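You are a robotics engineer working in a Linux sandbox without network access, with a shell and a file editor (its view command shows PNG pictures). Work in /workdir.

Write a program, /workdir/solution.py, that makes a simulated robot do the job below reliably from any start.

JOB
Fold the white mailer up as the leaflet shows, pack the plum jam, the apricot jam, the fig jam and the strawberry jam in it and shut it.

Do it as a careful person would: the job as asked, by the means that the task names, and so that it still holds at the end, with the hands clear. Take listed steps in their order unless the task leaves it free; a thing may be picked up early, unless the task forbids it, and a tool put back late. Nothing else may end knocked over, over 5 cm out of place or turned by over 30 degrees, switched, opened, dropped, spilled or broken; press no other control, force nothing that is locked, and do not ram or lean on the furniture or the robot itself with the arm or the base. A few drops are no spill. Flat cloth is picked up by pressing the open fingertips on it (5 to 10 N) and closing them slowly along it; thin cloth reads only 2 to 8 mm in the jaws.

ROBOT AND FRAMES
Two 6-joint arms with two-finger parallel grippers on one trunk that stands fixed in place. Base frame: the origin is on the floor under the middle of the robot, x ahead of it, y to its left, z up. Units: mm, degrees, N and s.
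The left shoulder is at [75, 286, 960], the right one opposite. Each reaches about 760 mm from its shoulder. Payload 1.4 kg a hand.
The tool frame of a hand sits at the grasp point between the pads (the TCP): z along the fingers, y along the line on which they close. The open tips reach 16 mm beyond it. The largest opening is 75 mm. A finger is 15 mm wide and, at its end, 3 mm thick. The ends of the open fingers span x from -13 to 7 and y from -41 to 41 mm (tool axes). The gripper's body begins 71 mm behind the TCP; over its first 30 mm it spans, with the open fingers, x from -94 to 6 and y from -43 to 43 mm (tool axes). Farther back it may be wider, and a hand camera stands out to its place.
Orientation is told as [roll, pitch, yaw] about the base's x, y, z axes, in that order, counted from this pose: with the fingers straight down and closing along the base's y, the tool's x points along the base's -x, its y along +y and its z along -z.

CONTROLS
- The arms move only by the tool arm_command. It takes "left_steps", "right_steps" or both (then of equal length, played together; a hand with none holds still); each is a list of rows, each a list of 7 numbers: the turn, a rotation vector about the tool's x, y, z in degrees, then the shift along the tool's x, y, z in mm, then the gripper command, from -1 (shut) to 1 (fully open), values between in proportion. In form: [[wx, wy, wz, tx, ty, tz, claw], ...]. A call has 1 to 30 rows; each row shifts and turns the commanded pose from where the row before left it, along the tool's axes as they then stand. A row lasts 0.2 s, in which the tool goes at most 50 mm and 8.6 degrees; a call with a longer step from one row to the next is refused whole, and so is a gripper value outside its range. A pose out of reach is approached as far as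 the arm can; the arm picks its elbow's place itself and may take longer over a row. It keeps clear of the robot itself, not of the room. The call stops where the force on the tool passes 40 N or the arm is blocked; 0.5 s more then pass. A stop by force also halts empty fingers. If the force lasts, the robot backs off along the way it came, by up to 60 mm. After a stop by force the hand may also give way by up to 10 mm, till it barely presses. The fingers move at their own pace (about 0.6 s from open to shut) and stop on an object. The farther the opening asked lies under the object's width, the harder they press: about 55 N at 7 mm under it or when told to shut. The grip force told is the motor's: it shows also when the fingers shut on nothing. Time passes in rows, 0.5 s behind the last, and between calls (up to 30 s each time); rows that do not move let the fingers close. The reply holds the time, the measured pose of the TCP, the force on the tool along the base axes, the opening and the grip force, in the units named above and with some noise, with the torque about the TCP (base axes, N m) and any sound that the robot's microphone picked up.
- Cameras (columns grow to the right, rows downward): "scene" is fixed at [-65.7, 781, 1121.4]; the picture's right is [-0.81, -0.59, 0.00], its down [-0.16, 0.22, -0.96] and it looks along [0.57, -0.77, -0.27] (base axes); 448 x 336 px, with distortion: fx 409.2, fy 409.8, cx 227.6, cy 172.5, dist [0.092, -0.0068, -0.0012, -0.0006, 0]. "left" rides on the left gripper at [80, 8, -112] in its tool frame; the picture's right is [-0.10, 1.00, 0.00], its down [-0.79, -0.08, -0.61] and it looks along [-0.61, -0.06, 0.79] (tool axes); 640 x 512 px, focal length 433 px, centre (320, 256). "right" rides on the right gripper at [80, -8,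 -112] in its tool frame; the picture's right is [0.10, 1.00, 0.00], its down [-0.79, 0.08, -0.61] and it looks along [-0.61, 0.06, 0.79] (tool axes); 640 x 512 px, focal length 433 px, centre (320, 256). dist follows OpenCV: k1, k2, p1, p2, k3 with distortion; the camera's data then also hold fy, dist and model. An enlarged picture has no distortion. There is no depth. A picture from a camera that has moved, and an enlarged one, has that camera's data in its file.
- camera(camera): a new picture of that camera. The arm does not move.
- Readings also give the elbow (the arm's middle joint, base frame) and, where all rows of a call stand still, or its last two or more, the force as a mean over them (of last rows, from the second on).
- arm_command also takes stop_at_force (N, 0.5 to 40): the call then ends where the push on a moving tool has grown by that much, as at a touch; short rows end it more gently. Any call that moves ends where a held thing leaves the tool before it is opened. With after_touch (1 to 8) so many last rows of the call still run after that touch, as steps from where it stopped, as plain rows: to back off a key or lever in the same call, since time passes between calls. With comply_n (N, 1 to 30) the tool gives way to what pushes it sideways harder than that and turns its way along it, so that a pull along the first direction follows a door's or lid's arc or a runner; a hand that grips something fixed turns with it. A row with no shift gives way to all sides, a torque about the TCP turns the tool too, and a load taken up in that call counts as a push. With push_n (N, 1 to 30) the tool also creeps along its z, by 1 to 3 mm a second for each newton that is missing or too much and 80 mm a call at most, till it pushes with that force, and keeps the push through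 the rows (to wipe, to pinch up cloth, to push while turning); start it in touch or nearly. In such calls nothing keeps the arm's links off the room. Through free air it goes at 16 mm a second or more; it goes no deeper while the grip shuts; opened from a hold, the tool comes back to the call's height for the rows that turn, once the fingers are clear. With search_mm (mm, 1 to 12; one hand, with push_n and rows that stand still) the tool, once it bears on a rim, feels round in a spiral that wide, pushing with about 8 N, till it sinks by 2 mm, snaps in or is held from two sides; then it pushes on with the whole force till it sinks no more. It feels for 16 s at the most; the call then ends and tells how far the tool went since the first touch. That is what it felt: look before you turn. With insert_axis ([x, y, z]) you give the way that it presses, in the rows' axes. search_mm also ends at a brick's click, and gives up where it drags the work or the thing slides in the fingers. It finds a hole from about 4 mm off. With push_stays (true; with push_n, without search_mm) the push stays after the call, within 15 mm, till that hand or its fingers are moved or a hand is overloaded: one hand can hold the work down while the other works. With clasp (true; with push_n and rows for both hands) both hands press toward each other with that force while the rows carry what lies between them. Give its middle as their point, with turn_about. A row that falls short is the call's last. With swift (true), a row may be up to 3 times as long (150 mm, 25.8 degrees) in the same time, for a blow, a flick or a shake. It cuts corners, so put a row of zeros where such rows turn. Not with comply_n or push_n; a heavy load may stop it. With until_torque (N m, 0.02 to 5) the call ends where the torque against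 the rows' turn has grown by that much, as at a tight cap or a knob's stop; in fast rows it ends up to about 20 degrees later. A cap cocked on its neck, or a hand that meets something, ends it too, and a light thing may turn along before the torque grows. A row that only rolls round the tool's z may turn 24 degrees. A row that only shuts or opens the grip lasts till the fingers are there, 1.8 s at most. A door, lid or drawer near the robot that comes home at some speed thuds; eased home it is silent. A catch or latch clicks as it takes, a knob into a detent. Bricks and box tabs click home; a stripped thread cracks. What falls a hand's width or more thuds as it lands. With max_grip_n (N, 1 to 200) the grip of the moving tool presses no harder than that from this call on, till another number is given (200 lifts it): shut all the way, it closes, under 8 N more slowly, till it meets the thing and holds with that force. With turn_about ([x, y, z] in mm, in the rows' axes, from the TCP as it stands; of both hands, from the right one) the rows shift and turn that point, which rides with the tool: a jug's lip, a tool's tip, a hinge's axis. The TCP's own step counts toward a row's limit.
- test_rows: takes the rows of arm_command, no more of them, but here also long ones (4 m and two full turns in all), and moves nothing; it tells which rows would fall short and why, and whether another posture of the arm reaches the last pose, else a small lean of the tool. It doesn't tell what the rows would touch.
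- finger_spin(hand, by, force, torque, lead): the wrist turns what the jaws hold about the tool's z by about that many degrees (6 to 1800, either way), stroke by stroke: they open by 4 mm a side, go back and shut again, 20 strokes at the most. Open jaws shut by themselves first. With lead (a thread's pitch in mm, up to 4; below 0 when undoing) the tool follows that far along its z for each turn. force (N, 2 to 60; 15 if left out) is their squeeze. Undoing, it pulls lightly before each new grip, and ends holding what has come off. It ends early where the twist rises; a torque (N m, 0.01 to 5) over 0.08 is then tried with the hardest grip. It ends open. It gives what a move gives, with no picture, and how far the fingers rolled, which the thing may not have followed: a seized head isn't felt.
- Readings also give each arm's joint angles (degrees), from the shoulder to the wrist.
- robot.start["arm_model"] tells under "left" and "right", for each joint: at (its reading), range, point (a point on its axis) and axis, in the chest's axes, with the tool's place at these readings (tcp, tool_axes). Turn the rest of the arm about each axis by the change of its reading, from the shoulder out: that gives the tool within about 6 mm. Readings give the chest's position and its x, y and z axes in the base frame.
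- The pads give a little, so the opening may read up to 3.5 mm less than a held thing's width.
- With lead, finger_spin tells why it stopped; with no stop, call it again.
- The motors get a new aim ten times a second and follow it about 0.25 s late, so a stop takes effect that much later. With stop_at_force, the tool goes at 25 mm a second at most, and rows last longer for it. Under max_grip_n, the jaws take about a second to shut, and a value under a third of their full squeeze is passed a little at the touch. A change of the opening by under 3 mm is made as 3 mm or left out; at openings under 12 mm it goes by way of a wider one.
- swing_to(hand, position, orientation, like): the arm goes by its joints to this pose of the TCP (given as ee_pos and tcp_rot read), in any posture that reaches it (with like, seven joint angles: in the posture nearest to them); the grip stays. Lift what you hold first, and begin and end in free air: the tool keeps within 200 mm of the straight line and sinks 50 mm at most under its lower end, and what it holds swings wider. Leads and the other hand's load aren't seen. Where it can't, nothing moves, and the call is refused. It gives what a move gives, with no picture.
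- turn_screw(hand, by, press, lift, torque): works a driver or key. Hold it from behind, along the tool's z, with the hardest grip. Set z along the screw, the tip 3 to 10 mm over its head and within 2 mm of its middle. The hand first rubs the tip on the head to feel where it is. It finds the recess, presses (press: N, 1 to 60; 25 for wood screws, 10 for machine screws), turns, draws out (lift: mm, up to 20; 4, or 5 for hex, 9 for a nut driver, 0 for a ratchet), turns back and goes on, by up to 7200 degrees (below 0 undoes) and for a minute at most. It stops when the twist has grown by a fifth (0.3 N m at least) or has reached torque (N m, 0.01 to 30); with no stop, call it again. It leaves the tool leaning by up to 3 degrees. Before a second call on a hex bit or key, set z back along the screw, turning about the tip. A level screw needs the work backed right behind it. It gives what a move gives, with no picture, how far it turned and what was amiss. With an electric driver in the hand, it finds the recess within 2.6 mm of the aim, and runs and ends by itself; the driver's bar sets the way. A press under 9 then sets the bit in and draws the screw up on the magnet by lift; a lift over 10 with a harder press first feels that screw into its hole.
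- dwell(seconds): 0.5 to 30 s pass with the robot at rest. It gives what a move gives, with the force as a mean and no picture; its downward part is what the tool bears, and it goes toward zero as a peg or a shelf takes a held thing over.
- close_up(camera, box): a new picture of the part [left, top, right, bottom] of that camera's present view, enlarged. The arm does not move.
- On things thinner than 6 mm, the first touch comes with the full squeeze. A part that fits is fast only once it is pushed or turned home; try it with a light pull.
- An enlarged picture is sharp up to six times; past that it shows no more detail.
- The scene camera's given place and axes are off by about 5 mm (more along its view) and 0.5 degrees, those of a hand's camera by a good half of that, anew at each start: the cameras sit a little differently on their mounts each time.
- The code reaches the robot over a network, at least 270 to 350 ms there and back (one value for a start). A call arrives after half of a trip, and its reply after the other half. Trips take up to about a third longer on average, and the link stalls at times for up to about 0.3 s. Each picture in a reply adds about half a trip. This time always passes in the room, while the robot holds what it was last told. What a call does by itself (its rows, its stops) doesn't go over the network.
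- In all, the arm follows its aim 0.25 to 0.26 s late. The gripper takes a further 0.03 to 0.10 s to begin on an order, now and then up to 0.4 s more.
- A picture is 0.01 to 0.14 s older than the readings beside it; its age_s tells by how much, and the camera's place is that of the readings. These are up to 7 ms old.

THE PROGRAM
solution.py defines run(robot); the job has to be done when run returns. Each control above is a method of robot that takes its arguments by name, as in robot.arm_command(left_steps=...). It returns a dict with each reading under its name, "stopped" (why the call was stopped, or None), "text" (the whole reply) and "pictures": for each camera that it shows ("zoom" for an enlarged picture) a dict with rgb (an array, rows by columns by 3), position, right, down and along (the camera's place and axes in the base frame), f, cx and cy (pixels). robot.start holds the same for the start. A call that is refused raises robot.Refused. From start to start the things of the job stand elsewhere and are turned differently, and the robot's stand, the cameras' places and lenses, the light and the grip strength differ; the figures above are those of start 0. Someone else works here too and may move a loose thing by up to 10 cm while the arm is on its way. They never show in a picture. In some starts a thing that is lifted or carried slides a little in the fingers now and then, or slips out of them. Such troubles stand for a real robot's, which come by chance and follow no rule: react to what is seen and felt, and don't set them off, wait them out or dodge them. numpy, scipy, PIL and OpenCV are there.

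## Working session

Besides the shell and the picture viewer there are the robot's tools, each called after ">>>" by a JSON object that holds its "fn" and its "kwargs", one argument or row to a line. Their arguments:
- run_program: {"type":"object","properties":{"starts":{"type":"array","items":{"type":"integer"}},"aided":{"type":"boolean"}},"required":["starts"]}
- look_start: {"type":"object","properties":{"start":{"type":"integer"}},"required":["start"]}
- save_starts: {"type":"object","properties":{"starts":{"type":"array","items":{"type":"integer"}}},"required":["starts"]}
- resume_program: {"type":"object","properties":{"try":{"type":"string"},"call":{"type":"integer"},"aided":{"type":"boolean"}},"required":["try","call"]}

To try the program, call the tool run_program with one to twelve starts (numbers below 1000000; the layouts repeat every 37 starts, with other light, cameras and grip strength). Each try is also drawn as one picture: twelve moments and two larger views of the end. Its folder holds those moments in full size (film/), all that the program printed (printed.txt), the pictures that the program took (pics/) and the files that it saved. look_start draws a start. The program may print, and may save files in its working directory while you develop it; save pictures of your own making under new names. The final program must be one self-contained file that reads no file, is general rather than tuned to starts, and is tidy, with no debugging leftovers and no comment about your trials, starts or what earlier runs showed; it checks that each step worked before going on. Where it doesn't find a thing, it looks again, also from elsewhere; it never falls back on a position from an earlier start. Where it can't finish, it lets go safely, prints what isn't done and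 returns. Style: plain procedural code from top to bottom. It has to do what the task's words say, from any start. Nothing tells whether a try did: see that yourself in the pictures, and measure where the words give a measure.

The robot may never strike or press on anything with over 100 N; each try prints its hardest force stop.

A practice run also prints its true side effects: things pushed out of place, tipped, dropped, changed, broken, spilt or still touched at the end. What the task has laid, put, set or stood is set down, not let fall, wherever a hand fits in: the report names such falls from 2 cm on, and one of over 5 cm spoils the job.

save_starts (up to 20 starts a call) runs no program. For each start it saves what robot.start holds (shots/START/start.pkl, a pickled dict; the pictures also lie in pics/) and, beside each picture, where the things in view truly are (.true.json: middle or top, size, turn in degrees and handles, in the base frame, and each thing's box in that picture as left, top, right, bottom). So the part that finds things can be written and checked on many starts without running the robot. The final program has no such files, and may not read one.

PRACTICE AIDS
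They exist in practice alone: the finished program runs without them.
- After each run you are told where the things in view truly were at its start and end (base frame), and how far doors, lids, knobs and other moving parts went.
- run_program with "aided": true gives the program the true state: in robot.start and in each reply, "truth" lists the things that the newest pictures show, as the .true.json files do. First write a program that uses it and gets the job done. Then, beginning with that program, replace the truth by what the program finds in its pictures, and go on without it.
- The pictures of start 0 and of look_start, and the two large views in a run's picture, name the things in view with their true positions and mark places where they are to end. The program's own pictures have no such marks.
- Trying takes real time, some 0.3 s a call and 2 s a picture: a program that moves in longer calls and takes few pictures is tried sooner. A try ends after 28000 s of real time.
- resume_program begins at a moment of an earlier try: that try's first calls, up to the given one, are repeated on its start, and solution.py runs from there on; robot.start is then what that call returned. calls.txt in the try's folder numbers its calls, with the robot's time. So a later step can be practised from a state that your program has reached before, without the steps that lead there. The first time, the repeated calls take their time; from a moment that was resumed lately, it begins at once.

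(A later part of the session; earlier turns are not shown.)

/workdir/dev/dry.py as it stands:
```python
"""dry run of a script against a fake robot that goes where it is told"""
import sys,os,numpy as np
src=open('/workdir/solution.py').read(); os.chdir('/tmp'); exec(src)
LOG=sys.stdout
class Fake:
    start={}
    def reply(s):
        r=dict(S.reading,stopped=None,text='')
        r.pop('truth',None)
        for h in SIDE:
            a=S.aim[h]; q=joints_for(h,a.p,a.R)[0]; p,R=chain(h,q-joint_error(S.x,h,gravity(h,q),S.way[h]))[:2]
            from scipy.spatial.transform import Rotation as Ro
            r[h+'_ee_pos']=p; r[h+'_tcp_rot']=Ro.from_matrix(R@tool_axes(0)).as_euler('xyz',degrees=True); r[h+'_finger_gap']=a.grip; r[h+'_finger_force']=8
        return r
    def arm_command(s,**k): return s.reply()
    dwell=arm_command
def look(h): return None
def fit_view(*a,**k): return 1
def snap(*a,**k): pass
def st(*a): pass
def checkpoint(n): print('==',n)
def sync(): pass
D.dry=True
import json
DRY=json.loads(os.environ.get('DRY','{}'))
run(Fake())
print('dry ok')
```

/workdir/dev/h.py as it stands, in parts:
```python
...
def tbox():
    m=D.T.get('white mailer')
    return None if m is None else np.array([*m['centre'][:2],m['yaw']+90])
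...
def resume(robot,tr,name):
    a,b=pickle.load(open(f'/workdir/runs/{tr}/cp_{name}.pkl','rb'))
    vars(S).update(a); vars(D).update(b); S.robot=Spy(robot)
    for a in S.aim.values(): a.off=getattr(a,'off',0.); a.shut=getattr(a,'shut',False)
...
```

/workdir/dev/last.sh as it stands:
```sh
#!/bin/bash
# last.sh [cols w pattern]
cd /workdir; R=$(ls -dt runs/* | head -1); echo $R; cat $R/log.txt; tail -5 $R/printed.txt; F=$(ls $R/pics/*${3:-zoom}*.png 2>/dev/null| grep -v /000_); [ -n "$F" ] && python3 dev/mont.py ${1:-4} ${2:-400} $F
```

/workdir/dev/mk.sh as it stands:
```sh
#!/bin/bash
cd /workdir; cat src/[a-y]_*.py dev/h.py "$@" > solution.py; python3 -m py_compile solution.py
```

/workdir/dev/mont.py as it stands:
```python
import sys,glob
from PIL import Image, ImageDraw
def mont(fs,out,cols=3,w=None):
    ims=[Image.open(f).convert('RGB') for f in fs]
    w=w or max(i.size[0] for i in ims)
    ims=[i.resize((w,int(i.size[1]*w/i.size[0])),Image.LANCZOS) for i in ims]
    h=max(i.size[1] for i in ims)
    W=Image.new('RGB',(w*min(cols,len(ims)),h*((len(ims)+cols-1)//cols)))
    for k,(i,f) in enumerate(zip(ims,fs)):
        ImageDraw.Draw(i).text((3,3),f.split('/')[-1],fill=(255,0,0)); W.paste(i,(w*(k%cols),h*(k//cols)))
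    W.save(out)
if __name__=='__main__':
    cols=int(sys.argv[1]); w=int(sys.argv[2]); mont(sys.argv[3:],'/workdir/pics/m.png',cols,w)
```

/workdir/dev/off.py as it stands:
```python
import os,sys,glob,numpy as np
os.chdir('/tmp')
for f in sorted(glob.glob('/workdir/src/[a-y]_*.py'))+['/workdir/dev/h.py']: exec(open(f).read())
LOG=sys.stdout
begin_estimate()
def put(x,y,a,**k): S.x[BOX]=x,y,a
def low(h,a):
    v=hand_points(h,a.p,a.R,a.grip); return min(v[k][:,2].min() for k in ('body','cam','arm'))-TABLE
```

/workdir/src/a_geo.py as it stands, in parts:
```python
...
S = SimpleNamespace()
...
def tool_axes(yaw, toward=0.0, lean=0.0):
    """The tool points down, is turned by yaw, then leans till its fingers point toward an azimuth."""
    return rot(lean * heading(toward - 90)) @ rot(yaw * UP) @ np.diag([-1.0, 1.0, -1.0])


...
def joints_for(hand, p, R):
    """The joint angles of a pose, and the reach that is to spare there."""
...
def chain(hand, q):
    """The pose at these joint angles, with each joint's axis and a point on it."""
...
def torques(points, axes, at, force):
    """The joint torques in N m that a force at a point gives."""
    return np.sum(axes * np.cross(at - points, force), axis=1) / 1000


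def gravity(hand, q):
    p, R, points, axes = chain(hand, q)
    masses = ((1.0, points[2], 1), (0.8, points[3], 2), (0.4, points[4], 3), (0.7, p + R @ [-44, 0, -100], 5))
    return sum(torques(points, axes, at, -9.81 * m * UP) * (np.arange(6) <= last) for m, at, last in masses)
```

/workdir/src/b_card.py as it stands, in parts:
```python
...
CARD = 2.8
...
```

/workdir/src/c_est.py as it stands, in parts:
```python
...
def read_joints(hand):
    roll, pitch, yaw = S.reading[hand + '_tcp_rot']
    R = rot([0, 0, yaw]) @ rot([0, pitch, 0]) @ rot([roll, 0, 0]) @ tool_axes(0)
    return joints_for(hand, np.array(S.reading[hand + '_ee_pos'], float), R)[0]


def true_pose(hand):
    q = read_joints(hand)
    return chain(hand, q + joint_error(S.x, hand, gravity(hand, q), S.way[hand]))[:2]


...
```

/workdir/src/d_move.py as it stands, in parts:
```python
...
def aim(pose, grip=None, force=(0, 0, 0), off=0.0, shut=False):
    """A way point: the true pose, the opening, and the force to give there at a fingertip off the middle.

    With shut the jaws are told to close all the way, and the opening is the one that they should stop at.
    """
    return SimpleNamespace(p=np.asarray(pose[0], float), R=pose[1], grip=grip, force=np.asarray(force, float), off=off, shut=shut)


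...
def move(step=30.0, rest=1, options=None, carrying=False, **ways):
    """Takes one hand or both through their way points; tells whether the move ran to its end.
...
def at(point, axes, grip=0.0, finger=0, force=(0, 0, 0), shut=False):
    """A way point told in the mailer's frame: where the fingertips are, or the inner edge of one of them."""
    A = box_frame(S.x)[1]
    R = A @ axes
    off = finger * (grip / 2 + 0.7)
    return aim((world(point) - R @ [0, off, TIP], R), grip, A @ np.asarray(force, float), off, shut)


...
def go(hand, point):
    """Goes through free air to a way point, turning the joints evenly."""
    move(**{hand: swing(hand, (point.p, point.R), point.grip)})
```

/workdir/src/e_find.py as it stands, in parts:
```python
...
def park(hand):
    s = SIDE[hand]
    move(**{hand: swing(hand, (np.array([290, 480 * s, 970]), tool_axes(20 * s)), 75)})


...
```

View /workdir/runs/033_start35/film.png

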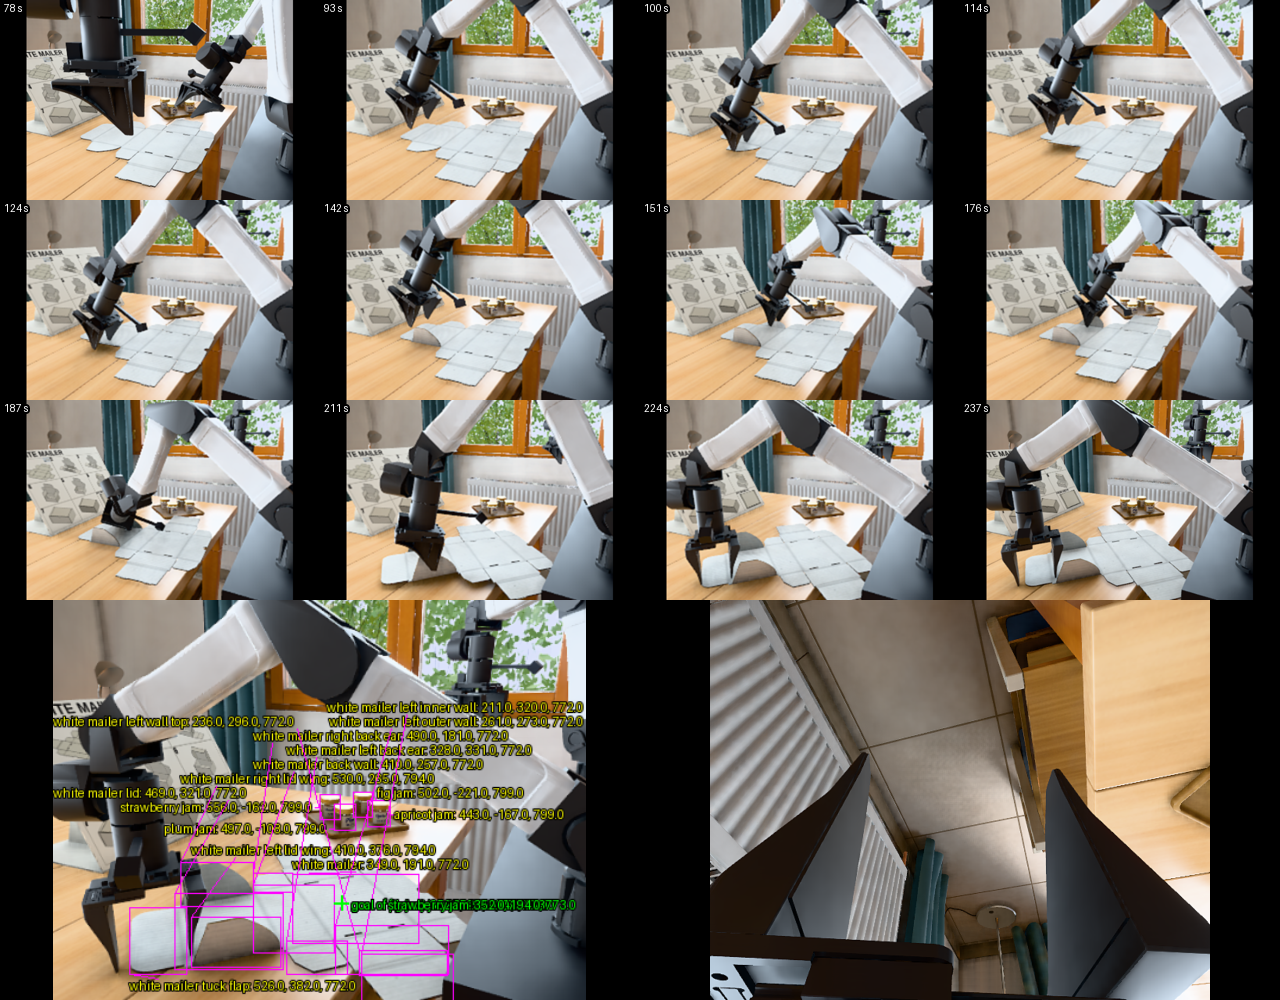

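```bash
cd /workdir; cat > dev/e9.py <<'E'
def run(robot):
    resume(robot,'014_start35','cal'); sync(); REC=[]
    def rec(h,k):
        REC.append(dict(h=h,k=k,cmd=S.command[h],q=read_joints(h),F=np.array(S.reading[h+'_contact_force']),T=np.array(S.reading[h+'_ft_torque']),aim=S.aim[h],true=true_pose(h),x=S.x.copy(),way=S.way[h].copy(),box=tbox()))
    def press(h,spot,yaw,tw,lean):
        ax=tool_axes(yaw,tw,lean); P=np.array([*spot,CARD])
        go(h,at(P+[0,0,60],ax,0))
        move(15,3,**{h:[at(P+[0,0,8],ax,0)]}); rec(h,0)
        for k,f in enumerate((2,8,16,24,16,8)):
            ok=move(15,3,**{h:[at(P,ax,0,0,[0,0,-f])]}); rec(h,k+1); st(f,h)
            if not ok: break
        move(15,**{h:[at(P+[0,0,8],ax,0),at(P+[0,0,80],ax,0)]})
    for a in (((0,-50),90,75,35),((0,-50),0,60,30),((0,-100),-60,40,15),((60,-60),60,50,45)): press('right',*a)
    park('right')
    for a in (((0,0),0,0,0),((0,0),-90,0,0),((150,50),0,0,30),((150,50),0,-80,50),((150,0),0,70,50),((0,50),-90,-90,40),((-30,0),-90,180,25),((0,0),90,0,35)): press('left',*a)
    pickle.dump(REC,open('rec.pkl','wb'))
E
dev/mk.sh dev/s.py dev/e9.py; sed -i "s/r\[h+'_finger_force'\]=8/r[h+'_finger_force']=8; r[h+'_ft_torque']=[0,0,0]/" dev/dry.py; python3 dev/dry.py
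```

```text
   margin left [498.8 175.7 837.8] (array([ 29.1,  82.5,  13.8,  99.4, 138.1,  40.6]), np.float64(3.588741139992635e-05))Traceback (most recent call last):
  File "/workdir/dev/dry.py", line 26, in <module>
    run(Fake())
    ~~~^^^^^^^^
  File "<string>", line 878, in run
  File "<string>", line 870, in press
  File "<string>", line 611, in go
  File "<string>", line 764, in move
  File "<string>", line 545, in move
Unfinished: the left arm cannot reach where it has to go
```

```bash
cd /workdir; sed -i 's/((150,50),0,-80,50),((150,0),0,70,50)/((100,50),0,-50,50),((100,-50),0,60,50)/' dev/e9.py; dev/mk.sh dev/s.py dev/e9.py; python3 dev/dry.py
```

```text
   margin left [481.2 106.9 842.1] (array([ 37.5,  81.3,  13.8,  98.8, 138.5,  48.3]), np.float64(3.5887411172552675e-05))Traceback (most recent call last):
  File "/workdir/dev/dry.py", line 26, in <module>
    run(Fake())
    ~~~^^^^^^^^
  File "<string>", line 878, in run
  File "<string>", line 870, in press
  File "<string>", line 611, in go
  File "<string>", line 764, in move
  File "<string>", line 545, in move
Unfinished: the left arm cannot reach where it has to go
```

```bash
cd /workdir; sed -i 's/((100,-50),0,60,50)/((50,50),0,50,50)/' dev/e9.py; dev/mk.sh dev/s.py dev/e9.py; python3 dev/dry.py
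```

```text
   margin left [378.5 155.4 845.9] (array([ 26.2,   1.9, 146.9,   0.2, 107.1, 116. ]), np.float64(310.60395196016646))
   margin left [378.5 155.4 832.9] (array([ 26.2,   4.7, 148.1,  -3.9, 107.1, 116. ]), np.float64(315.66267117550046))
   margin left [378.5 155.4 785.9] (array([ 26.2,  17. , 150.9, -18.9, 107.1, 116. ]), np.float64(327.5022394738154))
   margin left [378.5 155.4 785.9] (array([ 26.2,  17. , 150.9, -18.9, 107.1, 116. ]), np.float64(327.5022394738154))
   margin left [378.5 155.4 785.9] (array([ 26.2,  17. , 150.9, -18.9, 107.1, 116. ]), np.float64(327.5022394738154))
   margin left [378.5 155.4 785.9] (array([ 26.2,  17. , 150.9, -18.9, 107.1, 116. ]), np.float64(327.5022394738154))
   margin left [378.5 155.4 785.9] (array([ 26.2,  17. , 150.9, -18.9, 107.1, 116. ]), np.float64(327.5022394738154))
   margin left [378.5 155.4 785.9] (array([ 26.2,  17. , 150.9, -18.9, 107.1, 116. ]), np.float64(327.5022394738154))
   margin left [378.5 155.4 788.6] (array([ 26.2,  16.2, 150.9, -18.1, 107.1, 116. ]), np.float64(327.1229935840629))
dry ok
```

>>> {"fn": "resume_program", "kwargs": {
  "try": "014_start35",
  "call": 34,
  "aided": true
}}

```text
start 35: the program ran to its end; ended at 352 s after 111 calls; force stops 0; side effects: none; picture: runs/034_start35/film.png
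truly, at the start (base frame, mm): white mailer middle [388.0, 149.0, 771.0], turned -86.0 degrees; plum jam middle [497.0, -108.0, 799.0], turned -120.0 degrees; white mailer inside top [392.0, 149.0, 773.0], turned -86.0 degrees; apricot jam middle [443.0, -167.0, 799.0], turned -144.0 degrees; fig jam middle [502.0, -221.0, 799.0], turned -120.0 degrees; strawberry jam middle [556.0, -162.0, 799.0], turned -144.0 degrees; white mailer front wall middle [300.0, 142.0, 771.0], turned to 0.0 degrees (shut 90.0, open 0.0); white mailer right front ear middle [309.0, 32.0, 771.0], turned to -0.0 degrees (shut 90.0, open 0.0); white mailer right inner wall middle [402.0, -40.0, 771.0], turned to 0.0 degrees (shut 90.0, open 0.0); white mailer right wall top middle [400.0, -6.0, 771.0], turned to 0.0 degrees (shut 90.0, open 0.0); white mailer right outer wall middle [397.0, 29.0, 771.0], turned to -0.0 degrees (shut 90.0, open 0.0); jam tray middle [499.0, -164.0, 776.0], turned -132.0 degrees; white mailer left front ear middle [293.0, 252.0, 771.0], turned to -0.0 degrees (shut 90.0, open 0.0); white mailer left outer wall middle [379.0, 268.0, 771.0], turned to -0.0 degrees (shut 90.0, open 0.0); white mailer back wall middle [477.0, 155.0, 771.0], turned to -0.0 degrees (shut 90.0, open 0.0); white mailer right back ear middle [484.0, 45.0, 771.0], turned to 0.0 degrees (shut 90.0, open 0.0)
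truly, at the end (base frame, mm): white mailer middle [393.0, 150.0, 771.0], turned -86.0 degrees; plum jam middle [497.0, -108.0, 799.0], turned -120.0 degrees; white mailer inside top [397.0, 150.0, 773.0], turned -86.0 degrees; apricot jam middle [443.0, -167.0, 799.0], turned -144.0 degrees; fig jam middle [502.0, -221.0, 799.0], turned -120.0 degrees; strawberry jam middle [556.0, -162.0, 799.0], turned -144.0 degrees; white mailer front wall middle [305.0, 143.0, 772.0], turned to 0.1 degrees (shut 90.0, open 0.0); white mailer back wall middle [482.0, 156.0, 771.0], turned to 0.0 degrees (shut 90.0, open 0.0); white mailer right outer wall middle [402.0, 30.0, 772.0], turned to 0.0 degrees (shut 90.0, open 0.0); white mailer left outer wall middle [384.0, 269.0, 772.0], turned to 0.0 degrees (shut 90.0, open 0.0); white mailer right front ear middle [314.0, 33.0, 772.0], turned to 0.0 degrees (shut 90.0, open 0.0); white mailer left front ear middle [297.0, 253.0, 772.0], turned to 0.0 degrees (shut 90.0, open 0.0); white mailer right back ear middle [489.0, 46.0, 772.0], turned to 0.0 degrees (shut 90.0, open 0.0); white mailer left back ear middle [472.0, 266.0, 772.0], turned to 0.2 degrees (shut 90.0, open 0.0); white mailer right wall top middle [405.0, -5.0, 772.0], turned to 0.3 degrees (shut 90.0, open 0.0); white mailer left wall top middle [381.0, 304.0, 772.0], turned to -0.0 degrees (shut 90.0, open 0.0)
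truly, parts that move: white mailer front wall turns from 90 (shut) to 0 (open) degrees: 0 at the start, 0 to 0.1 on the way, 0.1 at the end; white mailer right front ear turns from 90 (shut) to 0 (open) degrees: -0 at the start, -0 to -0 on the way, 0 at the end; white mailer right inner wall turns from 90 (shut) to 0 (open) degrees: 0 at the start, 0 to 0 on the way, -0 at the end; white mailer right wall top turns from 90 (shut) to 0 (open) degrees: 0 at the start, 0 to 0.3 on the way, 0.3 at the end; white mailer right outer wall turns from 90 (shut) to 0 (open) degrees: -0 at the start, -0 to -0 on the way, 0 at the end; white mailer left front ear turns from 90 (shut) to 0 (open) degrees: -0 at the start, -0 to -0 on the way, 0 at the end; white mailer left outer wall turns from 90 (shut) to 0 (open) degrees: -0 at the start, -0 to -0 on the way, 0 at the end; white mailer back wall turns from 90 (shut) to 0 (open) degrees: -0 at the start, -0.2 to 0.1 on the way, 0 at the end
```

```bash
cd /workdir; dev/last.sh 3 500 | cut -c1-100
```

```text
runs/034_start35
37 2 r [ -2.8 -55.5   0.9] e [-2.8 -5.5 -1.9] F [-2.9 -1.8  3.3] g 0.0 36  B[388. 149.   4.]
38 8 r [ -3.7 -56.1  -1.1] e [-3.7 -6.1 -3.9] F [-3.8 -5.1 12.4] g 0.0 36  B[388. 149.   4.]
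39 16 r [ -6.5 -56.8  -4. ] e [-6.5 -6.8 -6.8] F [-3.5 -4.6 25.8] g 0.0 36  B[388. 149.   4.]
40 24 r [-10.7 -61.  -11.9] e [-10.7 -11.  -14.7] F [-0.8 -2.5 27.4] g 0.0 36  B[388. 149.   4.]
41 16 r [ -6.3 -56.4  -3.8] e [-6.3 -6.4 -6.6] F [-2.  -4.8 24.1] g 0.0 36  B[388. 149.   4.]
42 8 r [ -4.6 -54.7  -1.2] e [-4.6 -4.7 -4. ] F [-2.8 -4.4 13.9] g 0.0 36  B[388. 149.   4.]
46 2 r [ -4.8 -52.7  -0.3] e [-4.8 -2.7 -3.1] F [-2.2 -0.6  0.5] g 0.0 36  B[388. 149.   4.]
47 8 r [ -5.3 -53.5  -2.4] e [-5.3 -3.5 -5.2] F [-1.1 -1.1  9.1] g 0.0 36  B[388. 149.   4.]
48 16 r [ -7.5 -54.6  -4.9] e [-7.5 -4.6 -7.7] F [-1.6 -2.1 17.9] g 0.0 36  B[388. 149.   4.]
49 24 r [-11.7 -56.7  -8.8] e [-11.7  -6.7 -11.6] F [ 0.4 -1.3 25.3] g 0.0 36  B[388. 149.   4.]
50 16 r [ -8.1 -54.   -4.9] e [-8.1 -4.  -7.7] F [-2.1 -2.1 18.4] g 0.0 36  B[388. 149.   4.]
51 8 r [ -6.2 -52.7  -2.2] e [-6.2 -2.7 -5. ] F [-1.2 -2.5  8.5] g 0.0 36  B[388. 149.   4.]
55 2 r [  -3.9 -102.2    2.4] e [-3.9 -2.2 -0.4] F [-1.2 -0.1  0.4] g 0.0 36  B[388. 149.   4.]
56 8 r [  -5.5 -105.2   -3.8] e [-5.5 -5.2 -6.6] F [0.4 0.9 8. ] g 0.0 36  B[388. 149.   4.]
57 16 r [  -7.9 -106.2   -6.1] e [-7.9 -6.2 -8.9] F [-0.3 -1.  18.4] g 0.0 36  B[388. 149.   4.]
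58 24 r [ -11.1 -108.7   -9.9] e [-11.1  -8.7 -12.7] F [-0.8 -0.4 26. ] g 0.0 36  B[388. 149.   4.]
59 16 r [  -7.4 -106.3   -5.7] e [-7.4 -6.3 -8.5] F [ 0.3 -0.4 15.9] g 0.0 36  B[388. 149.   4.]
60 8 r [  -5.1 -105.4   -3.5] e [-5.1 -5.4 -6.3] F [0.8 0.3 6. ] g 0.0 36  B[388. 149.   4.]
64 2 r [ 57.7 -62.4   0.9] e [-2.3 -2.4 -1.9] F [-2.3 -2.9  3.6] g 0.0 36  B[389. 150.   4.]
65 8 r [ 56.8 -62.9  -1.8] e [-3.2 -2.9 -4.6] F [-4.7 -3.6 15.7] g 0.0 36  B[389. 150.   4.]
66 16 r [ 55.3 -65.3  -5.3] e [-4.7 -5.3 -8.1] F [-4.4 -4.3 22. ] g 0.0 36  B[389. 150.   4.]
67 24 r [ 51.5 -68.9 -13.2] e [ -8.5  -8.9 -16. ] F [-2.7 -1.2 25.3] g 0.0 36  B[389. 150.   4.]
68 16 r [ 55.1 -64.2  -5. ] e [-4.9 -4.2 -7.8] F [-5.9 -4.6 23.1] g 0.0 36  B[390. 150.   4.]
69 8 r [ 57.6 -62.9  -1.2] e [-2.4 -2.9 -4. ] F [-3.1 -3.6 11.8] g 0.0 36  B[390. 150.   4.]
75 2 l [-1.6 -0.7  3.6] e [-1.6 -0.7  0.8] F [0.6 0.4 0.9] g 0.0 36  B[390. 150.   4.]
76 8 l [-1.7  0.5  0.1] e [-1.7  0.5 -2.7] F [ 2.  -1.5  7.5] g 0.0 37  B[390. 150.   4.]
77 16 l [-2.1  0.7 -0.7] e [-2.1  0.7 -3.5] F [-0.5  0.1 15.2] g 0.0 36  B[390. 150.   4.]
78 24 l [-2.2  1.1 -1.9] e [-2.2  1.1 -4.7] F [ 0.4 -0.2 22.7] g 0.0 36  B[390. 150.   4.]
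79 16 l [-2.3  0.4 -0.9] e [-2.3  0.4 -3.7] F [ 0.3 -0.9 14. ] g 0.0 36  B[390. 150.   4.]
80 8 l [-1.8  0.2  0.2] e [-1.8  0.2 -2.6] F [0.2 0.2 6.7] g 0.0 37  B[390. 150.   4.]
84 2 l [-1.6  1.7  4.1] e [-1.6  1.7  1.3] F [-0.2  0.4  0.8] g 0.0 36  B[390. 150.   4.]
85 8 l [-3.4  1.8  0.2] e [-3.4  1.8 -2.6] F [ 0.6 -1.2  7.3] g 0.0 37  B[390. 150.   4.]
86 16 l [-3.5  2.2 -0.9] e [-3.5  2.2 -3.7] F [ 0.7 -0.2 15.3] g 0.0 36  B[390. 150.   4.]
87 24 l [-4.   2.6 -1.6] e [-4.   2.6 -4.4] F [-0.9 -0.6 24.4] g 0.0 36  B[390. 150.   4.]
88 16 l [-3.7  2.2 -0.7] e [-3.7  2.2 -3.5] F [-0.3 -0.5 14.1] g 0.0 36  B[390. 150.   4.]
89 8 l [-3.3  2.   0.2] e [-3.3  2.  -2.6] F [-1.1  0.4  5.5] g 0.0 36  B[390. 150.   4.]
93 2 l [144.6  50.4   2.5] e [-5.4  0.4 -0.3] F [-0.9 -0.   5.6] g 0.0 36  B[390. 150.   4.]
94 8 l [143.7  50.8   0.7] e [-6.3  0.8 -2.1] F [-3.3  0.2 14.8] g 0.0 36  B[390. 150.   4.]
95 16 l [142.   51.1  -1.7] e [-8.   1.1 -4.5] F [-4.1  0.6 25.3] g 0.0 36  B[390. 150.   4.]
96 24 l [136.3  52.4  -8.7] e [-13.7   2.4 -11.5] F [-3.4  1.5 28. ] g 0.0 36  B[390. 150.   4.]
97 16 l [142.4  51.1  -1.5] e [-7.6  1.1 -4.3] F [-4.9  0.8 25.1] g 0.0 37  B[390. 151.   4.]
98 8 l [144.   50.9   0.6] e [-6.   0.9 -2.2] F [-4.9 -0.1 13.8] g 0.0 37  B[390. 151.   4.]
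102 2 l [98.8 48.9  4.1] e [-1.2 -1.1  1.3] F [-0.9  0.2  3.9] g 0.0 36  B[390. 151.   4.]
103 8 l [98.3 48.9  2.7] e [-1.7 -1.1 -0.1] F [ 0.3  1.1 10. ] g 0.0 36  B[390. 151.   4.]
104 16 l [96.5 49.5  0.3] e [-3.5 -0.5 -2.5] F [-0.8  0.7 17.1] g 0.0 36  B[390. 151.   4.]
105 24 l [93.4 49.4 -2.8] e [-6.6 -0.6 -5.6] F [-1.7  2.8 23.9] g 0.0 37  B[390. 151.   4.]
106 16 l [96.2 48.6  0.4] e [-3.8 -1.4 -2.4] F [-0.2  3.2 16.3] g 0.0 37  B[390. 151.   4.]
107 8 l [98.1 48.5  2.7] e [-1.9 -1.5 -0.1] F [-1.2  2.2  9.1] g 0.0 37  B[390. 151.   4.]
111 2 l [48.9 50.7  4.9] e [-1.1  0.7  2.1] F [-0.5  0.7  4.5] g 0.0 36  B[390. 151.   4.]
112 8 l [48.8 52.2  3.4] e [-1.2  2.2  0.6] F [-1.5 -1.7  8.1] g 0.0 36  B[390. 151.   4.]
113 16 l [48.4 52.8  1.7] e [-1.6  2.8 -1.1] F [-0.5 -2.5 16.8] g 0.0 36  B[390. 151.   4.]
114 24 l [47.  53.6  0.2] e [-3.   3.6 -2.6] F [-0.8 -3.4 24. ] g 0.0 36  B[390. 151.   4.]
115 16 l [48.2 52.8  2. ] e [-1.8  2.8 -0.8] F [-0.  -4.1 17.1] g 0.0 36  B[390. 151.   4.]
116 8 l [48.8 53.2  3.2] e [-1.2  3.2  0.4] F [-0.8 -2.4  9.1] g 0.0 37  B[390. 151.   4.]
120 2 l [-4.7 51.   4. ] e [-4.7  1.   1.2] F [-2.5  1.4  6.8] g 0.0 36  B[390. 151.   4.]
121 8 l [-5.2 51.2  2.8] e [-5.2  1.2  0. ] F [-2.4  2.7 15.7] g 0.0 36  B[390. 151.   4.]
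122 16 l [-5.6 51.9  1.7] e [-5.6  1.9 -1.1] F [ 0.3  4.5 24.1] g 0.0 36  B[390. 151.   4.]
123 24 l [-9.1 52.9 -1.1] e [-9.1  2.9 -3.9] F [ 0.2  3.3 26.9] g 0.0 36  B[390. 151.   4.]
124 16 l [-5.9 51.9  1.4] e [-5.9  1.9 -1.4] F [-1.   6.4 22.4] g 0.0 36  B[390. 150.   4.]
125 8 l [-5.  51.4  2.8] e [-5.   1.4 -0. ] F [-1.4  4.5 12.6] g 0.0 36  B[390. 150.   4.]
129 2 l [-28.6  -1.9   3.8] e [ 1.4 -1.9  1. ] F [-1.7  0.   0.7] g 0.0 36  B[390. 150.   4.]
130 8 l [-28.4  -2.2   1. ] e [ 1.6 -2.2 -1.8] F [-0.4  0.2  6.4] g 0.0 36  B[390. 150.   4.]
131 16 l [-27.2  -1.9  -0.7] e [ 2.8 -1.9 -3.5] F [ 3.1 -3.5 15.6] g 0.0 37  B[390. 150.   4.]
132 24 l [-27.   -1.9  -1.8] e [ 3.  -1.9 -4.6] F [ 1.  -0.8 23.9] g 0.0 36  B[390. 150.   4.]
133 16 l [-27.3  -1.8  -0.9] e [ 2.7 -1.8 -3.7] F [ 2.  -2.4 15.7] g 0.0 36  B[390. 150.   4.]
134 8 l [-28.2  -1.2   0.7] e [ 1.8 -1.2 -2.1] F [-1.3 -0.7  8. ] g 0.0 36  B[390. 150.   4.]
   margin left [378.5 155.4 845.9] (array([ 26.2,   1.9, 146.9,   0.2, 107.1, 116. ]), np.float64(31
   margin left [378.5 155.4 832.9] (array([ 26.2,   4.7, 148.1,  -3.9, 107.1, 116. ]), np.float64(31
   margin left [378.5 155.4 785.9] (array([ 26.2,  17. , 150.9, -18.9, 107.1, 116. ]), np.float64(32
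139 2 l [-1.2  0.8  2.5] e [-1.2  0.8 -0.3] F [-1.6 -0.1  3.7] g 0.0 36  B[394. 149.   4.]
   margin left [378.5 155.4 785.9] (array([ 26.2,  17. , 150.9, -18.9, 107.1, 116. ]), np.float64(32
140 8 l [-2.2  1.   1.5] e [-2.2  1.  -1.3] F [ 2.1 -1.5  4.3] g 0.0 36  B[394. 149.   4.]
   margin left [378.5 155.4 785.9] (array([ 26.2,  17. , 150.9, -18.9, 107.1, 116. ]), np.float64(32
141 16 l [-5.6  3.  -1.5] e [-5.6  3.  -4.3] F [ 2.3 -0.6 11.1] g 0.0 36  B[394. 149.   4.]
   margin left [378.5 155.4 785.9] (array([ 26.2,  17. , 150.9, -18.9, 107.1, 116. ]), np.float64(32
142 24 l [-8.8  5.6 -5.8] e [-8.8  5.6 -8.6] F [ 1.6 -1.  18.1] g 0.0 36  B[394. 149.   4.]
   margin left [378.5 155.4 785.9] (array([ 26.2,  17. , 150.9, -18.9, 107.1, 116. ]), np.float64(32
143 16 l [-6.2  3.1 -1.6] e [-6.2  3.1 -4.4] F [ 1.9  0.2 10.8] g 0.0 36  B[394. 149.   4.]
   margin left [378.5 155.4 785.9] (array([ 26.2,  17. , 150.9, -18.9, 107.1, 116. ]), np.float64(32
144 8 l [-2.2  1.8  1.4] e [-2.2  1.8 -1.4] F [-3.1  1.2  8.4] g 0.0 36  B[394. 149.   4.]
   margin left [378.5 155.4 788.6] (array([ 26.2,  16.2, 150.9, -18.1, 107.1, 116. ]), np.float64(32
```

```bash
cd /workdir; cat > dev/comp.py <<'E'
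exec(open('/workdir/dev/off.py').read())
R=pickle.load(open('/workdir/runs/034_start35/rec.pkl','rb'))
np.set_printoptions(precision=2,suppress=True,linewidth=200)
for i,r in enumerate(R):
    if i//7 not in (0,1,3,4,5,6,7,9,11) or r['k']>4: continue
    h=r['h']; qc=joints_for(h,*r['cmd'])[0]; p,A,pts,ax=chain(h,r['q'])
    tau=torques(pts,ax,p+16*A[:,2],r['F']); tau2=torques(pts,ax,p,r['F'])+ax@r['T']
    print(i//7,h[0],r['k'],'read-cmd',r['q']-qc,'tau',tau,'tau2',tau2)
E
python3 dev/comp.py
```

```text
0 r 0 read-cmd [ 0.05 -0.21 -0.36  0.68  0.67 -0.06] tau [ 0.23 -0.26 -0.1  -0.   -0.09  0.02] tau2 [ 0.25 -0.22 -0.06  0.04 -0.09  0.01]
0 r 1 read-cmd [-0.09 -0.42  0.13  0.39  0.26 -0.1 ] tau [ 0.44 -1.03  0.22  0.47 -0.24  0.1 ] tau2 [ 0.37 -1.    0.25  0.5  -0.14  0.13]
0 r 2 read-cmd [-0.09 -0.79 -0.6  -1.45 -0.27 -0.36] tau [-0.45 -4.99 -1.53  0.27 -0.11  0.07] tau2 [-0.47 -4.98 -1.52  0.28 -0.06  0.07]
0 r 3 read-cmd [ 0.05 -1.6  -0.71 -4.81 -0.95 -0.48] tau [ -0.39 -11.66  -5.86  -1.18  -0.41  -0.03] tau2 [ -0.37 -11.57  -5.77  -1.09  -0.33  -0.07]
0 r 4 read-cmd [ 0.06 -1.78 -1.17 -7.26 -1.45 -0.69] tau [ -0.61 -12.9   -7.4   -1.99  -0.35  -0.13] tau2 [ -0.59 -12.76  -7.26  -1.85  -0.3   -0.14]
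1 r 0 read-cmd [ 0.07 -0.29 -0.03  0.26 -0.46 -0.27] tau [-0.28 -0.57 -0.09  0.11  0.01 -0.02] tau2 [-0.25 -0.57 -0.1   0.11 -0.03 -0.04]
1 r 1 read-cmd [ 0.12 -0.08 -0.13  0.44 -0.39 -0.03] tau [ 0.57  0.13  0.6   0.44 -0.24 -0.01] tau2 [ 0.56  0.12  0.59  0.43 -0.21 -0.01]
1 r 2 read-cmd [ 0.14 -0.57 -0.46 -1.61 -1.3   0.78] tau [ 0.   -4.19 -2.17 -0.41 -0.48  0.12] tau2 [ 0.   -4.11 -2.09 -0.33 -0.53  0.16]
1 r 3 read-cmd [ 0.04 -1.21 -0.97 -4.08 -3.18  1.76] tau [-0.16 -8.3  -4.4  -0.9  -0.91  0.25] tau2 [-0.18 -8.26 -4.37 -0.86 -0.94  0.28]
1 r 4 read-cmd [-0.05 -1.95 -0.92 -6.78 -5.28  2.81] tau [ -0.62 -12.18  -7.22  -1.92  -1.18   0.41] tau2 [ -0.63 -12.01  -7.05  -1.74  -1.24   0.48]
3 r 0 read-cmd [ 0.13 -0.08 -0.43  0.86  0.7   0.49] tau [ 0.   -0.23 -0.01  0.03 -0.    0.  ] tau2 [-0.   -0.24 -0.02  0.02 -0.    0.  ]
3 r 1 read-cmd [ 0.16 -0.31 -0.14 -0.2   0.66  0.45] tau [-0.39 -1.27  0.09  0.25  0.11 -0.01] tau2 [-0.39 -1.25  0.1   0.26  0.11 -0.02]
3 r 2 read-cmd [ 0.18 -0.78 -0.4  -3.84  0.54  0.23] tau [ 0.17 -7.31 -3.26 -1.08 -0.12 -0.01] tau2 [ 0.15 -7.17 -3.12 -0.93 -0.11  0.  ]
3 r 3 read-cmd [ 0.09 -1.52 -0.88 -8.01  0.37 -0.12] tau [ -0.23 -10.58  -5.31  -1.94  -0.02  -0.08] tau2 [ -0.24 -10.43  -5.16  -1.79  -0.01  -0.05]
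3 r 4 read-cmd [  0.03  -1.9   -1.1  -12.31   0.08  -0.44] tau [  0.47 -12.79  -7.47  -3.03  -0.26  -0.08] tau2 [  0.42 -12.67  -7.35  -2.91  -0.18  -0.08]
4 l 0 read-cmd [ 0.06 -0.13 -0.22  0.48 -0.48 -0.2 ] tau [-0.03  0.04  0.03  0.    0.02 -0.  ] tau2 [-0.04  0.06  0.06  0.03 -0.    0.01]
4 l 1 read-cmd [-0.03 -0.32  0.06  0.4  -0.6  -0.19] tau [-0.22 -0.38 -0.32 -0.07  0.08 -0.01] tau2 [-0.23 -0.37 -0.31 -0.06  0.05 -0.  ]
4 l 2 read-cmd [-0.05 -0.31 -0.08  0.74 -0.71 -0.24] tau [ 0.1  -2.98 -2.23 -0.31 -0.29  0.08] tau2 [ 0.1  -2.92 -2.16 -0.24 -0.28  0.08]
4 l 3 read-cmd [-0.   -0.52 -0.86  2.16 -1.17 -0.22] tau [ 0.04 -5.03 -2.37  0.79 -0.43  0.01] tau2 [ 0.03 -5.09 -2.43  0.73 -0.37  0.02]
4 l 4 read-cmd [-0.04 -0.86 -1.31  3.2  -1.63 -0.25] tau [ 0.   -7.73 -3.99  0.88 -0.63  0.04] tau2 [ 0.03 -7.79 -4.05  0.82 -0.58  0.01]
5 l 0 read-cmd [-0.22 -0.33  0.07  0.36 -0.31  0.26] tau [-0.09 -0.5  -0.5  -0.16  0.09 -0.03] tau2 [-0.09 -0.43 -0.43 -0.09  0.06 -0.03]
5 l 1 read-cmd [-0.26 -0.48  0.09  0.54 -0.04  0.22] tau [-0.1  -0.2   0.    0.12  0.07  0.01] tau2 [-0.11 -0.17  0.04  0.15  0.09  0.02]
5 l 2 read-cmd [-0.16 -0.39 -0.02  0.69  0.54  0.19] tau [ 0.25 -2.64 -1.75 -0.07  0.09 -0.01] tau2 [ 0.3  -2.59 -1.7  -0.03  0.09 -0.06]
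5 l 3 read-cmd [-0.21 -0.74 -0.51  1.32  1.54  0.15] tau [-0.07 -5.2  -2.94  0.31  0.46 -0.  ] tau2 [-0.07 -5.21 -2.95  0.3   0.47 -0.  ]
5 l 4 read-cmd [-0.11 -1.22 -0.85  1.92  2.68  0.14] tau [ 0.34 -8.01 -4.11  0.86  0.49  0.08] tau2 [ 0.34 -8.03 -4.13  0.84  0.54  0.08]
6 l 0 read-cmd [ 0.03 -0.41 -0.07  0.75 -0.71 -0.43] tau [ 0.02 -0.19 -0.21 -0.1  -0.01  0.01] tau2 [ 0.06 -0.18 -0.2  -0.09 -0.05 -0.01]
6 l 1 read-cmd [-0.02 -0.37 -0.31  1.   -0.38 -0.23] tau [ 0.13 -2.41 -1.29 -0.25 -0.02  0.01] tau2 [ 0.13 -2.35 -1.23 -0.19 -0.05  0.02]
6 l 2 read-cmd [-0.01 -0.82 -0.65 -0.99 -0.04 -0.21] tau [ 0.34 -6.16 -3.02 -0.41 -0.06  0.02] tau2 [ 0.36 -6.05 -2.9  -0.3  -0.04 -0.02]
6 l 3 read-cmd [ 0.04 -1.44 -1.03 -3.6   0.32 -0.22] tau [  0.23 -10.75  -5.65  -1.03   0.03   0.02] tau2 [  0.28 -10.6   -5.5   -0.87   0.01  -0.04]
6 l 4 read-cmd [ 0.02 -1.55 -1.49 -5.53  0.55 -0.3 ] tau [ -0.24 -11.87  -6.34  -1.18   0.21  -0.02] tau2 [ -0.25 -11.77  -6.24  -1.08   0.23  -0.02]
7 l 0 read-cmd [ 0.   -0.11 -0.23  0.81  0.39  0.22] tau [ 0.32 -0.39 -0.43 -0.19 -0.15  0.05] tau2 [ 0.29 -0.35 -0.39 -0.16 -0.14  0.09]
7 l 1 read-cmd [ 0.08 -0.39 -0.19 -0.19 -0.88  0.46] tau [ 0.04 -1.38 -0.6  -0.2  -0.42  0.11] tau2 [ 0.04 -1.33 -0.54 -0.14 -0.41  0.13]
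7 l 2 read-cmd [-0.01 -0.62 -0.52 -2.57 -2.85  1.52] tau [-0.48 -4.   -2.53 -1.   -0.8   0.24] tau2 [-0.5  -3.9  -2.44 -0.9  -0.77  0.3 ]
7 l 3 read-cmd [-0.12 -1.02 -0.68 -5.89 -5.41  3.01] tau [-0.17 -6.56 -3.75 -1.44 -1.63  0.46] tau2 [-0.21 -6.46 -3.65 -1.34 -1.56  0.52]
7 l 4 read-cmd [-0.24 -1.23 -1.19 -8.37 -8.29  4.19] tau [-0.95 -8.99 -4.91 -1.84 -2.1   0.59] tau2 [-0.99 -8.93 -4.85 -1.78 -2.03  0.62]
9 l 0 read-cmd [ 0.07 -0.48 -0.02  0.58  0.68  0.35] tau [ 0.09 -0.07 -0.17 -0.1  -0.06 -0.02] tau2 [ 0.07 -0.01 -0.11 -0.04  0.    0.03]
9 l 1 read-cmd [ 0.09 -0.64  0.1   0.95 -0.22  0.33] tau [-0.12 -1.58 -0.17  0.56 -0.43  0.12] tau2 [-0.14 -1.6  -0.19  0.54 -0.35  0.12]
9 l 2 read-cmd [-0.03 -0.64 -0.43  0.75 -2.07  0.45] tau [-0.54 -4.24 -1.78  0.51 -1.01  0.14] tau2 [-0.55 -4.29 -1.83  0.46 -0.87  0.12]
9 l 3 read-cmd [-0.16 -1.07 -0.63 -0.06 -4.3   0.6 ] tau [-1.42 -7.2  -4.33 -0.14 -1.4   0.05] tau2 [-1.4  -7.26 -4.39 -0.21 -1.21 -0.02]
9 l 4 read-cmd [-0.3  -1.09 -1.01 -0.13 -6.61  0.37] tau [-1.03 -7.95 -4.71 -0.07 -1.85  0.08] tau2 [-1.09 -7.94 -4.69 -0.06 -1.66  0.12]
11 l 0 read-cmd [-0.69 -0.18  0.04  0.21 -0.98 -1.1 ] tau [-0.11 -0.68 -0.6  -0.33  0.07  0.06] tau2 [-0.07 -0.6  -0.52 -0.25  0.    0.03]
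11 l 1 read-cmd [-0.47 -0.39 -0.15 -0.6  -0.8  -0.49] tau [ 0.31 -1.01 -0.38 -0.27 -0.14  0.03] tau2 [ 0.32 -1.01 -0.39 -0.27 -0.18  0.04]
11 l 2 read-cmd [ 0.05 -0.63 -0.43 -3.9   0.19  0.95] tau [ 0.09 -1.94 -2.25 -1.19 -0.01  0.18] tau2 [ 0.09 -1.89 -2.2  -1.14 -0.01  0.17]
11 l 3 read-cmd [-0.24 -1.01 -0.66 -7.96  0.35  2.15] tau [-0.21 -4.15 -3.84 -2.12  0.19  0.35] tau2 [-0.24 -4.11 -3.8  -2.08  0.2   0.36]
11 l 4 read-cmd [ -0.31  -1.02  -0.96 -12.21   0.74   3.42] tau [ 0.04 -6.37 -5.39 -3.03  0.11  0.48] tau2 [-0.04 -6.35 -5.37 -3.02  0.17  0.54]
```

```bash
cd /workdir; cat > dev/comp.py <<'E'
exec(open('/workdir/dev/off.py').read())
from scipy.optimize import least_squares
R=pickle.load(open('/workdir/runs/034_start35/rec.pkl','rb'))
np.set_printoptions(precision=2,suppress=True,linewidth=200)
for r in R:
    h=r['h']; p,A,pts,ax=chain(h,r['q']); r['tau']=torques(pts,ax,p,r['F'])+ax@r['T']; r['g']=gravity(h,r['q']); r['dq']=r['q']-joints_for(h,*r['cmd'])[0]
    r['J']=np.radians(np.cross(ax,p+16*A[:,2]-pts)).T; r['tip']=r['true'][0]+16*r['true'][1][:,2]
for j in range(6):
    t=np.array([r['tau'][j] for r in R]); d=np.array([r['dq'][j] for r in R]); g=np.array([r['g'][j] for r in R])
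    c=np.linalg.lstsq(np.c_[t,g,np.ones_like(t)],d,rcond=None)[0]; print(j,'servo deg/Nm',c,'rms',np.std(d-np.c_[t,g,np.ones_like(t)]@c).round(2))
for i in range(12):
    rs=R[7*i:7*i+7]
    print(i,rs[0]['h'][0],'g',rs[2]['g'][1:5],'| tau2',np.array([r['tau'][1] for r in rs[2:5]]),'tau3',np.array([r['tau'][2] for r in rs[2:5]]),'dz',np.array([r['tip'][2]-772.8 for r in rs[2:5]]))
def res(x,show=False):
    out=[]
    for i in range(12):
        rs=[R[7*i+k] for k in (2,3,5,6)]
        P=np.array([r['tip']+r['J']@(x[:6]*r['tau']+np.r_[0,0,x[6:10]]*(np.tanh((r['g']*x[10]+r['tau'])/.15)-np.tanh(r['g']*x[10]/.15))) for r in rs])
        if show: print(i,P[:,2]-772.8,(P-P.mean(0))[:,0],(P-P.mean(0))[:,1])
        out+=list(((P-P.mean(0))*[.5,.5,1]).ravel())
    return np.r_[out,x[:10]*.3,(x[10]-1)*3]
s=least_squares(res,np.r_[np.zeros(10),1.],loss='soft_l1',f_scale=.4); print(s.x); res(s.x,True)
E
python3 dev/comp.py
```

```text
0 servo deg/Nm [ 0.05  0.   -0.04] rms 0.14
1 servo deg/Nm [ 0.12  0.03 -0.43] rms 0.15
2 servo deg/Nm [ 0.15 -0.01 -0.15] rms 0.26
3 servo deg/Nm [ 3.71 -0.9   0.13] rms 0.88
4 servo deg/Nm [4.33 0.85 0.21] rms 0.62
5 servo deg/Nm [ 6.26  0.   -0.1 ] rms 0.35
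0 r g [9.78 4.59 0.61 0.11] | tau2 [ -4.98 -11.57 -12.76] tau3 [-1.52 -5.77 -7.26] dz [ -3.86  -6.78 -14.69]
1 r g [10.04  4.6   0.58  0.07] | tau2 [ -4.11  -8.26 -12.01] tau3 [-2.09 -4.37 -7.05] dz [ -5.23  -7.7  -11.56]
2 r g [9.33 4.28 0.3  0.  ] | tau2 [ -3.76  -8.14 -11.53] tau3 [-2.5  -4.71 -6.69] dz [ -6.58  -8.9  -12.65]
3 r g [9.91 4.57 0.87 0.03] | tau2 [ -7.17 -10.43 -12.67] tau3 [-3.12 -5.16 -7.35] dz [ -4.58  -8.06 -16.03]
4 l g [ 8.69  3.94 -0.01  0.02] | tau2 [-2.92 -5.09 -7.79] tau3 [-2.16 -2.43 -4.05] dz [-2.67 -3.52 -4.72]
5 l g [ 8.26  3.83 -0.02  0.02] | tau2 [-2.59 -5.21 -8.03] tau3 [-1.7  -2.95 -4.13] dz [-2.59 -3.69 -4.36]
6 l g [ 9.24  4.45  0.58 -0.04] | tau2 [ -6.05 -10.6  -11.77] tau3 [-2.9  -5.5  -6.24] dz [ -2.08  -4.46 -11.45]
7 l g [7.81 3.46 0.7  0.22] | tau2 [-3.9  -6.46 -8.93] tau3 [-2.44 -3.65 -4.85] dz [-0.14 -2.49 -5.64]
8 l g [ 8.7   3.59  0.05 -0.34] | tau2 [-2.75 -5.9  -8.37] tau3 [-1.25 -3.08 -4.32] dz [ 0.64 -1.08 -2.61]
9 l g [6.69 3.37 0.08 0.3 ] | tau2 [-4.29 -7.26 -7.94] tau3 [-1.83 -4.39 -4.69] dz [ 0.01 -1.14 -3.94]
10 l g [ 9.61  3.71 -0.47  0.11] | tau2 [-1.95 -5.69 -7.83] tau3 [-0.55 -3.18 -3.08] dz [-1.76 -3.46 -4.56]
11 l g [ 4.92  2.71  0.63 -0.1 ] | tau2 [-1.89 -4.11 -6.35] tau3 [-2.2  -3.8  -5.37] dz [-1.27 -4.31 -8.6 ]
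[ 0.01  0.06 -0.06  0.56  0.05  1.66  0.1  -0.18 -0.02  0.31  0.87]
0 [-2.23 -1.47 -1.47 -1.76] [ 0.3  -0.27 -0.   -0.03] [-1.11 -0.03  0.33  0.81]
1 [-3.49 -3.57 -3.55 -3.52] [ 1.12 -0.2  -1.01  0.09] [-0.08 -0.33  0.05  0.36]
2 [-5.51 -5.36 -5.29 -5.61] [ 0.24 -0.58 -0.03  0.38] [ 0.08  0.12  0.11 -0.31]
3 [-1.43 -1.55 -1.13 -1.25] [-0.58  0.26 -0.2   0.51] [-0.04 -0.62  0.5   0.16]
4 [-2.06 -2.1  -2.5  -2.08] [ 0.28 -0.67 -0.28  0.68] [-0.01  0.47 -0.22 -0.25]
5 [-2.06 -2.53 -2.35 -2.09] [ 0.21  0.08 -0.41  0.13] [-0.19  0.12  0.22 -0.14]
6 [-0.02 -0.16 -0.11 -0.48] [ 0.34 -0.27 -0.06 -0.  ] [ 0.02 -0.04 -0.09  0.11]
7 [1.42 1.25 1.19 1.29] [-0.15  0.16 -0.   -0.01] [ 0.09  0.37 -0.32 -0.14]
8 [1.6  1.15 1.75 1.46] [-0.06 -0.1   0.19 -0.03] [-0.43  0.22 -0.24  0.45]
9 [0.94 0.84 0.52 0.71] [-0.64  0.41  0.42 -0.19] [-0.44  0.29  0.24 -0.09]
10 [-0.87 -1.5  -1.44 -0.84] [-0.25  0.88 -0.09 -0.55] [-0.54 -0.3   0.28  0.57]
11 [-0.18 -0.62 -0.89 -0.44] [ 0.52 -0.05 -0.8   0.33] [-0.47 -0.02  0.11  0.38]
```

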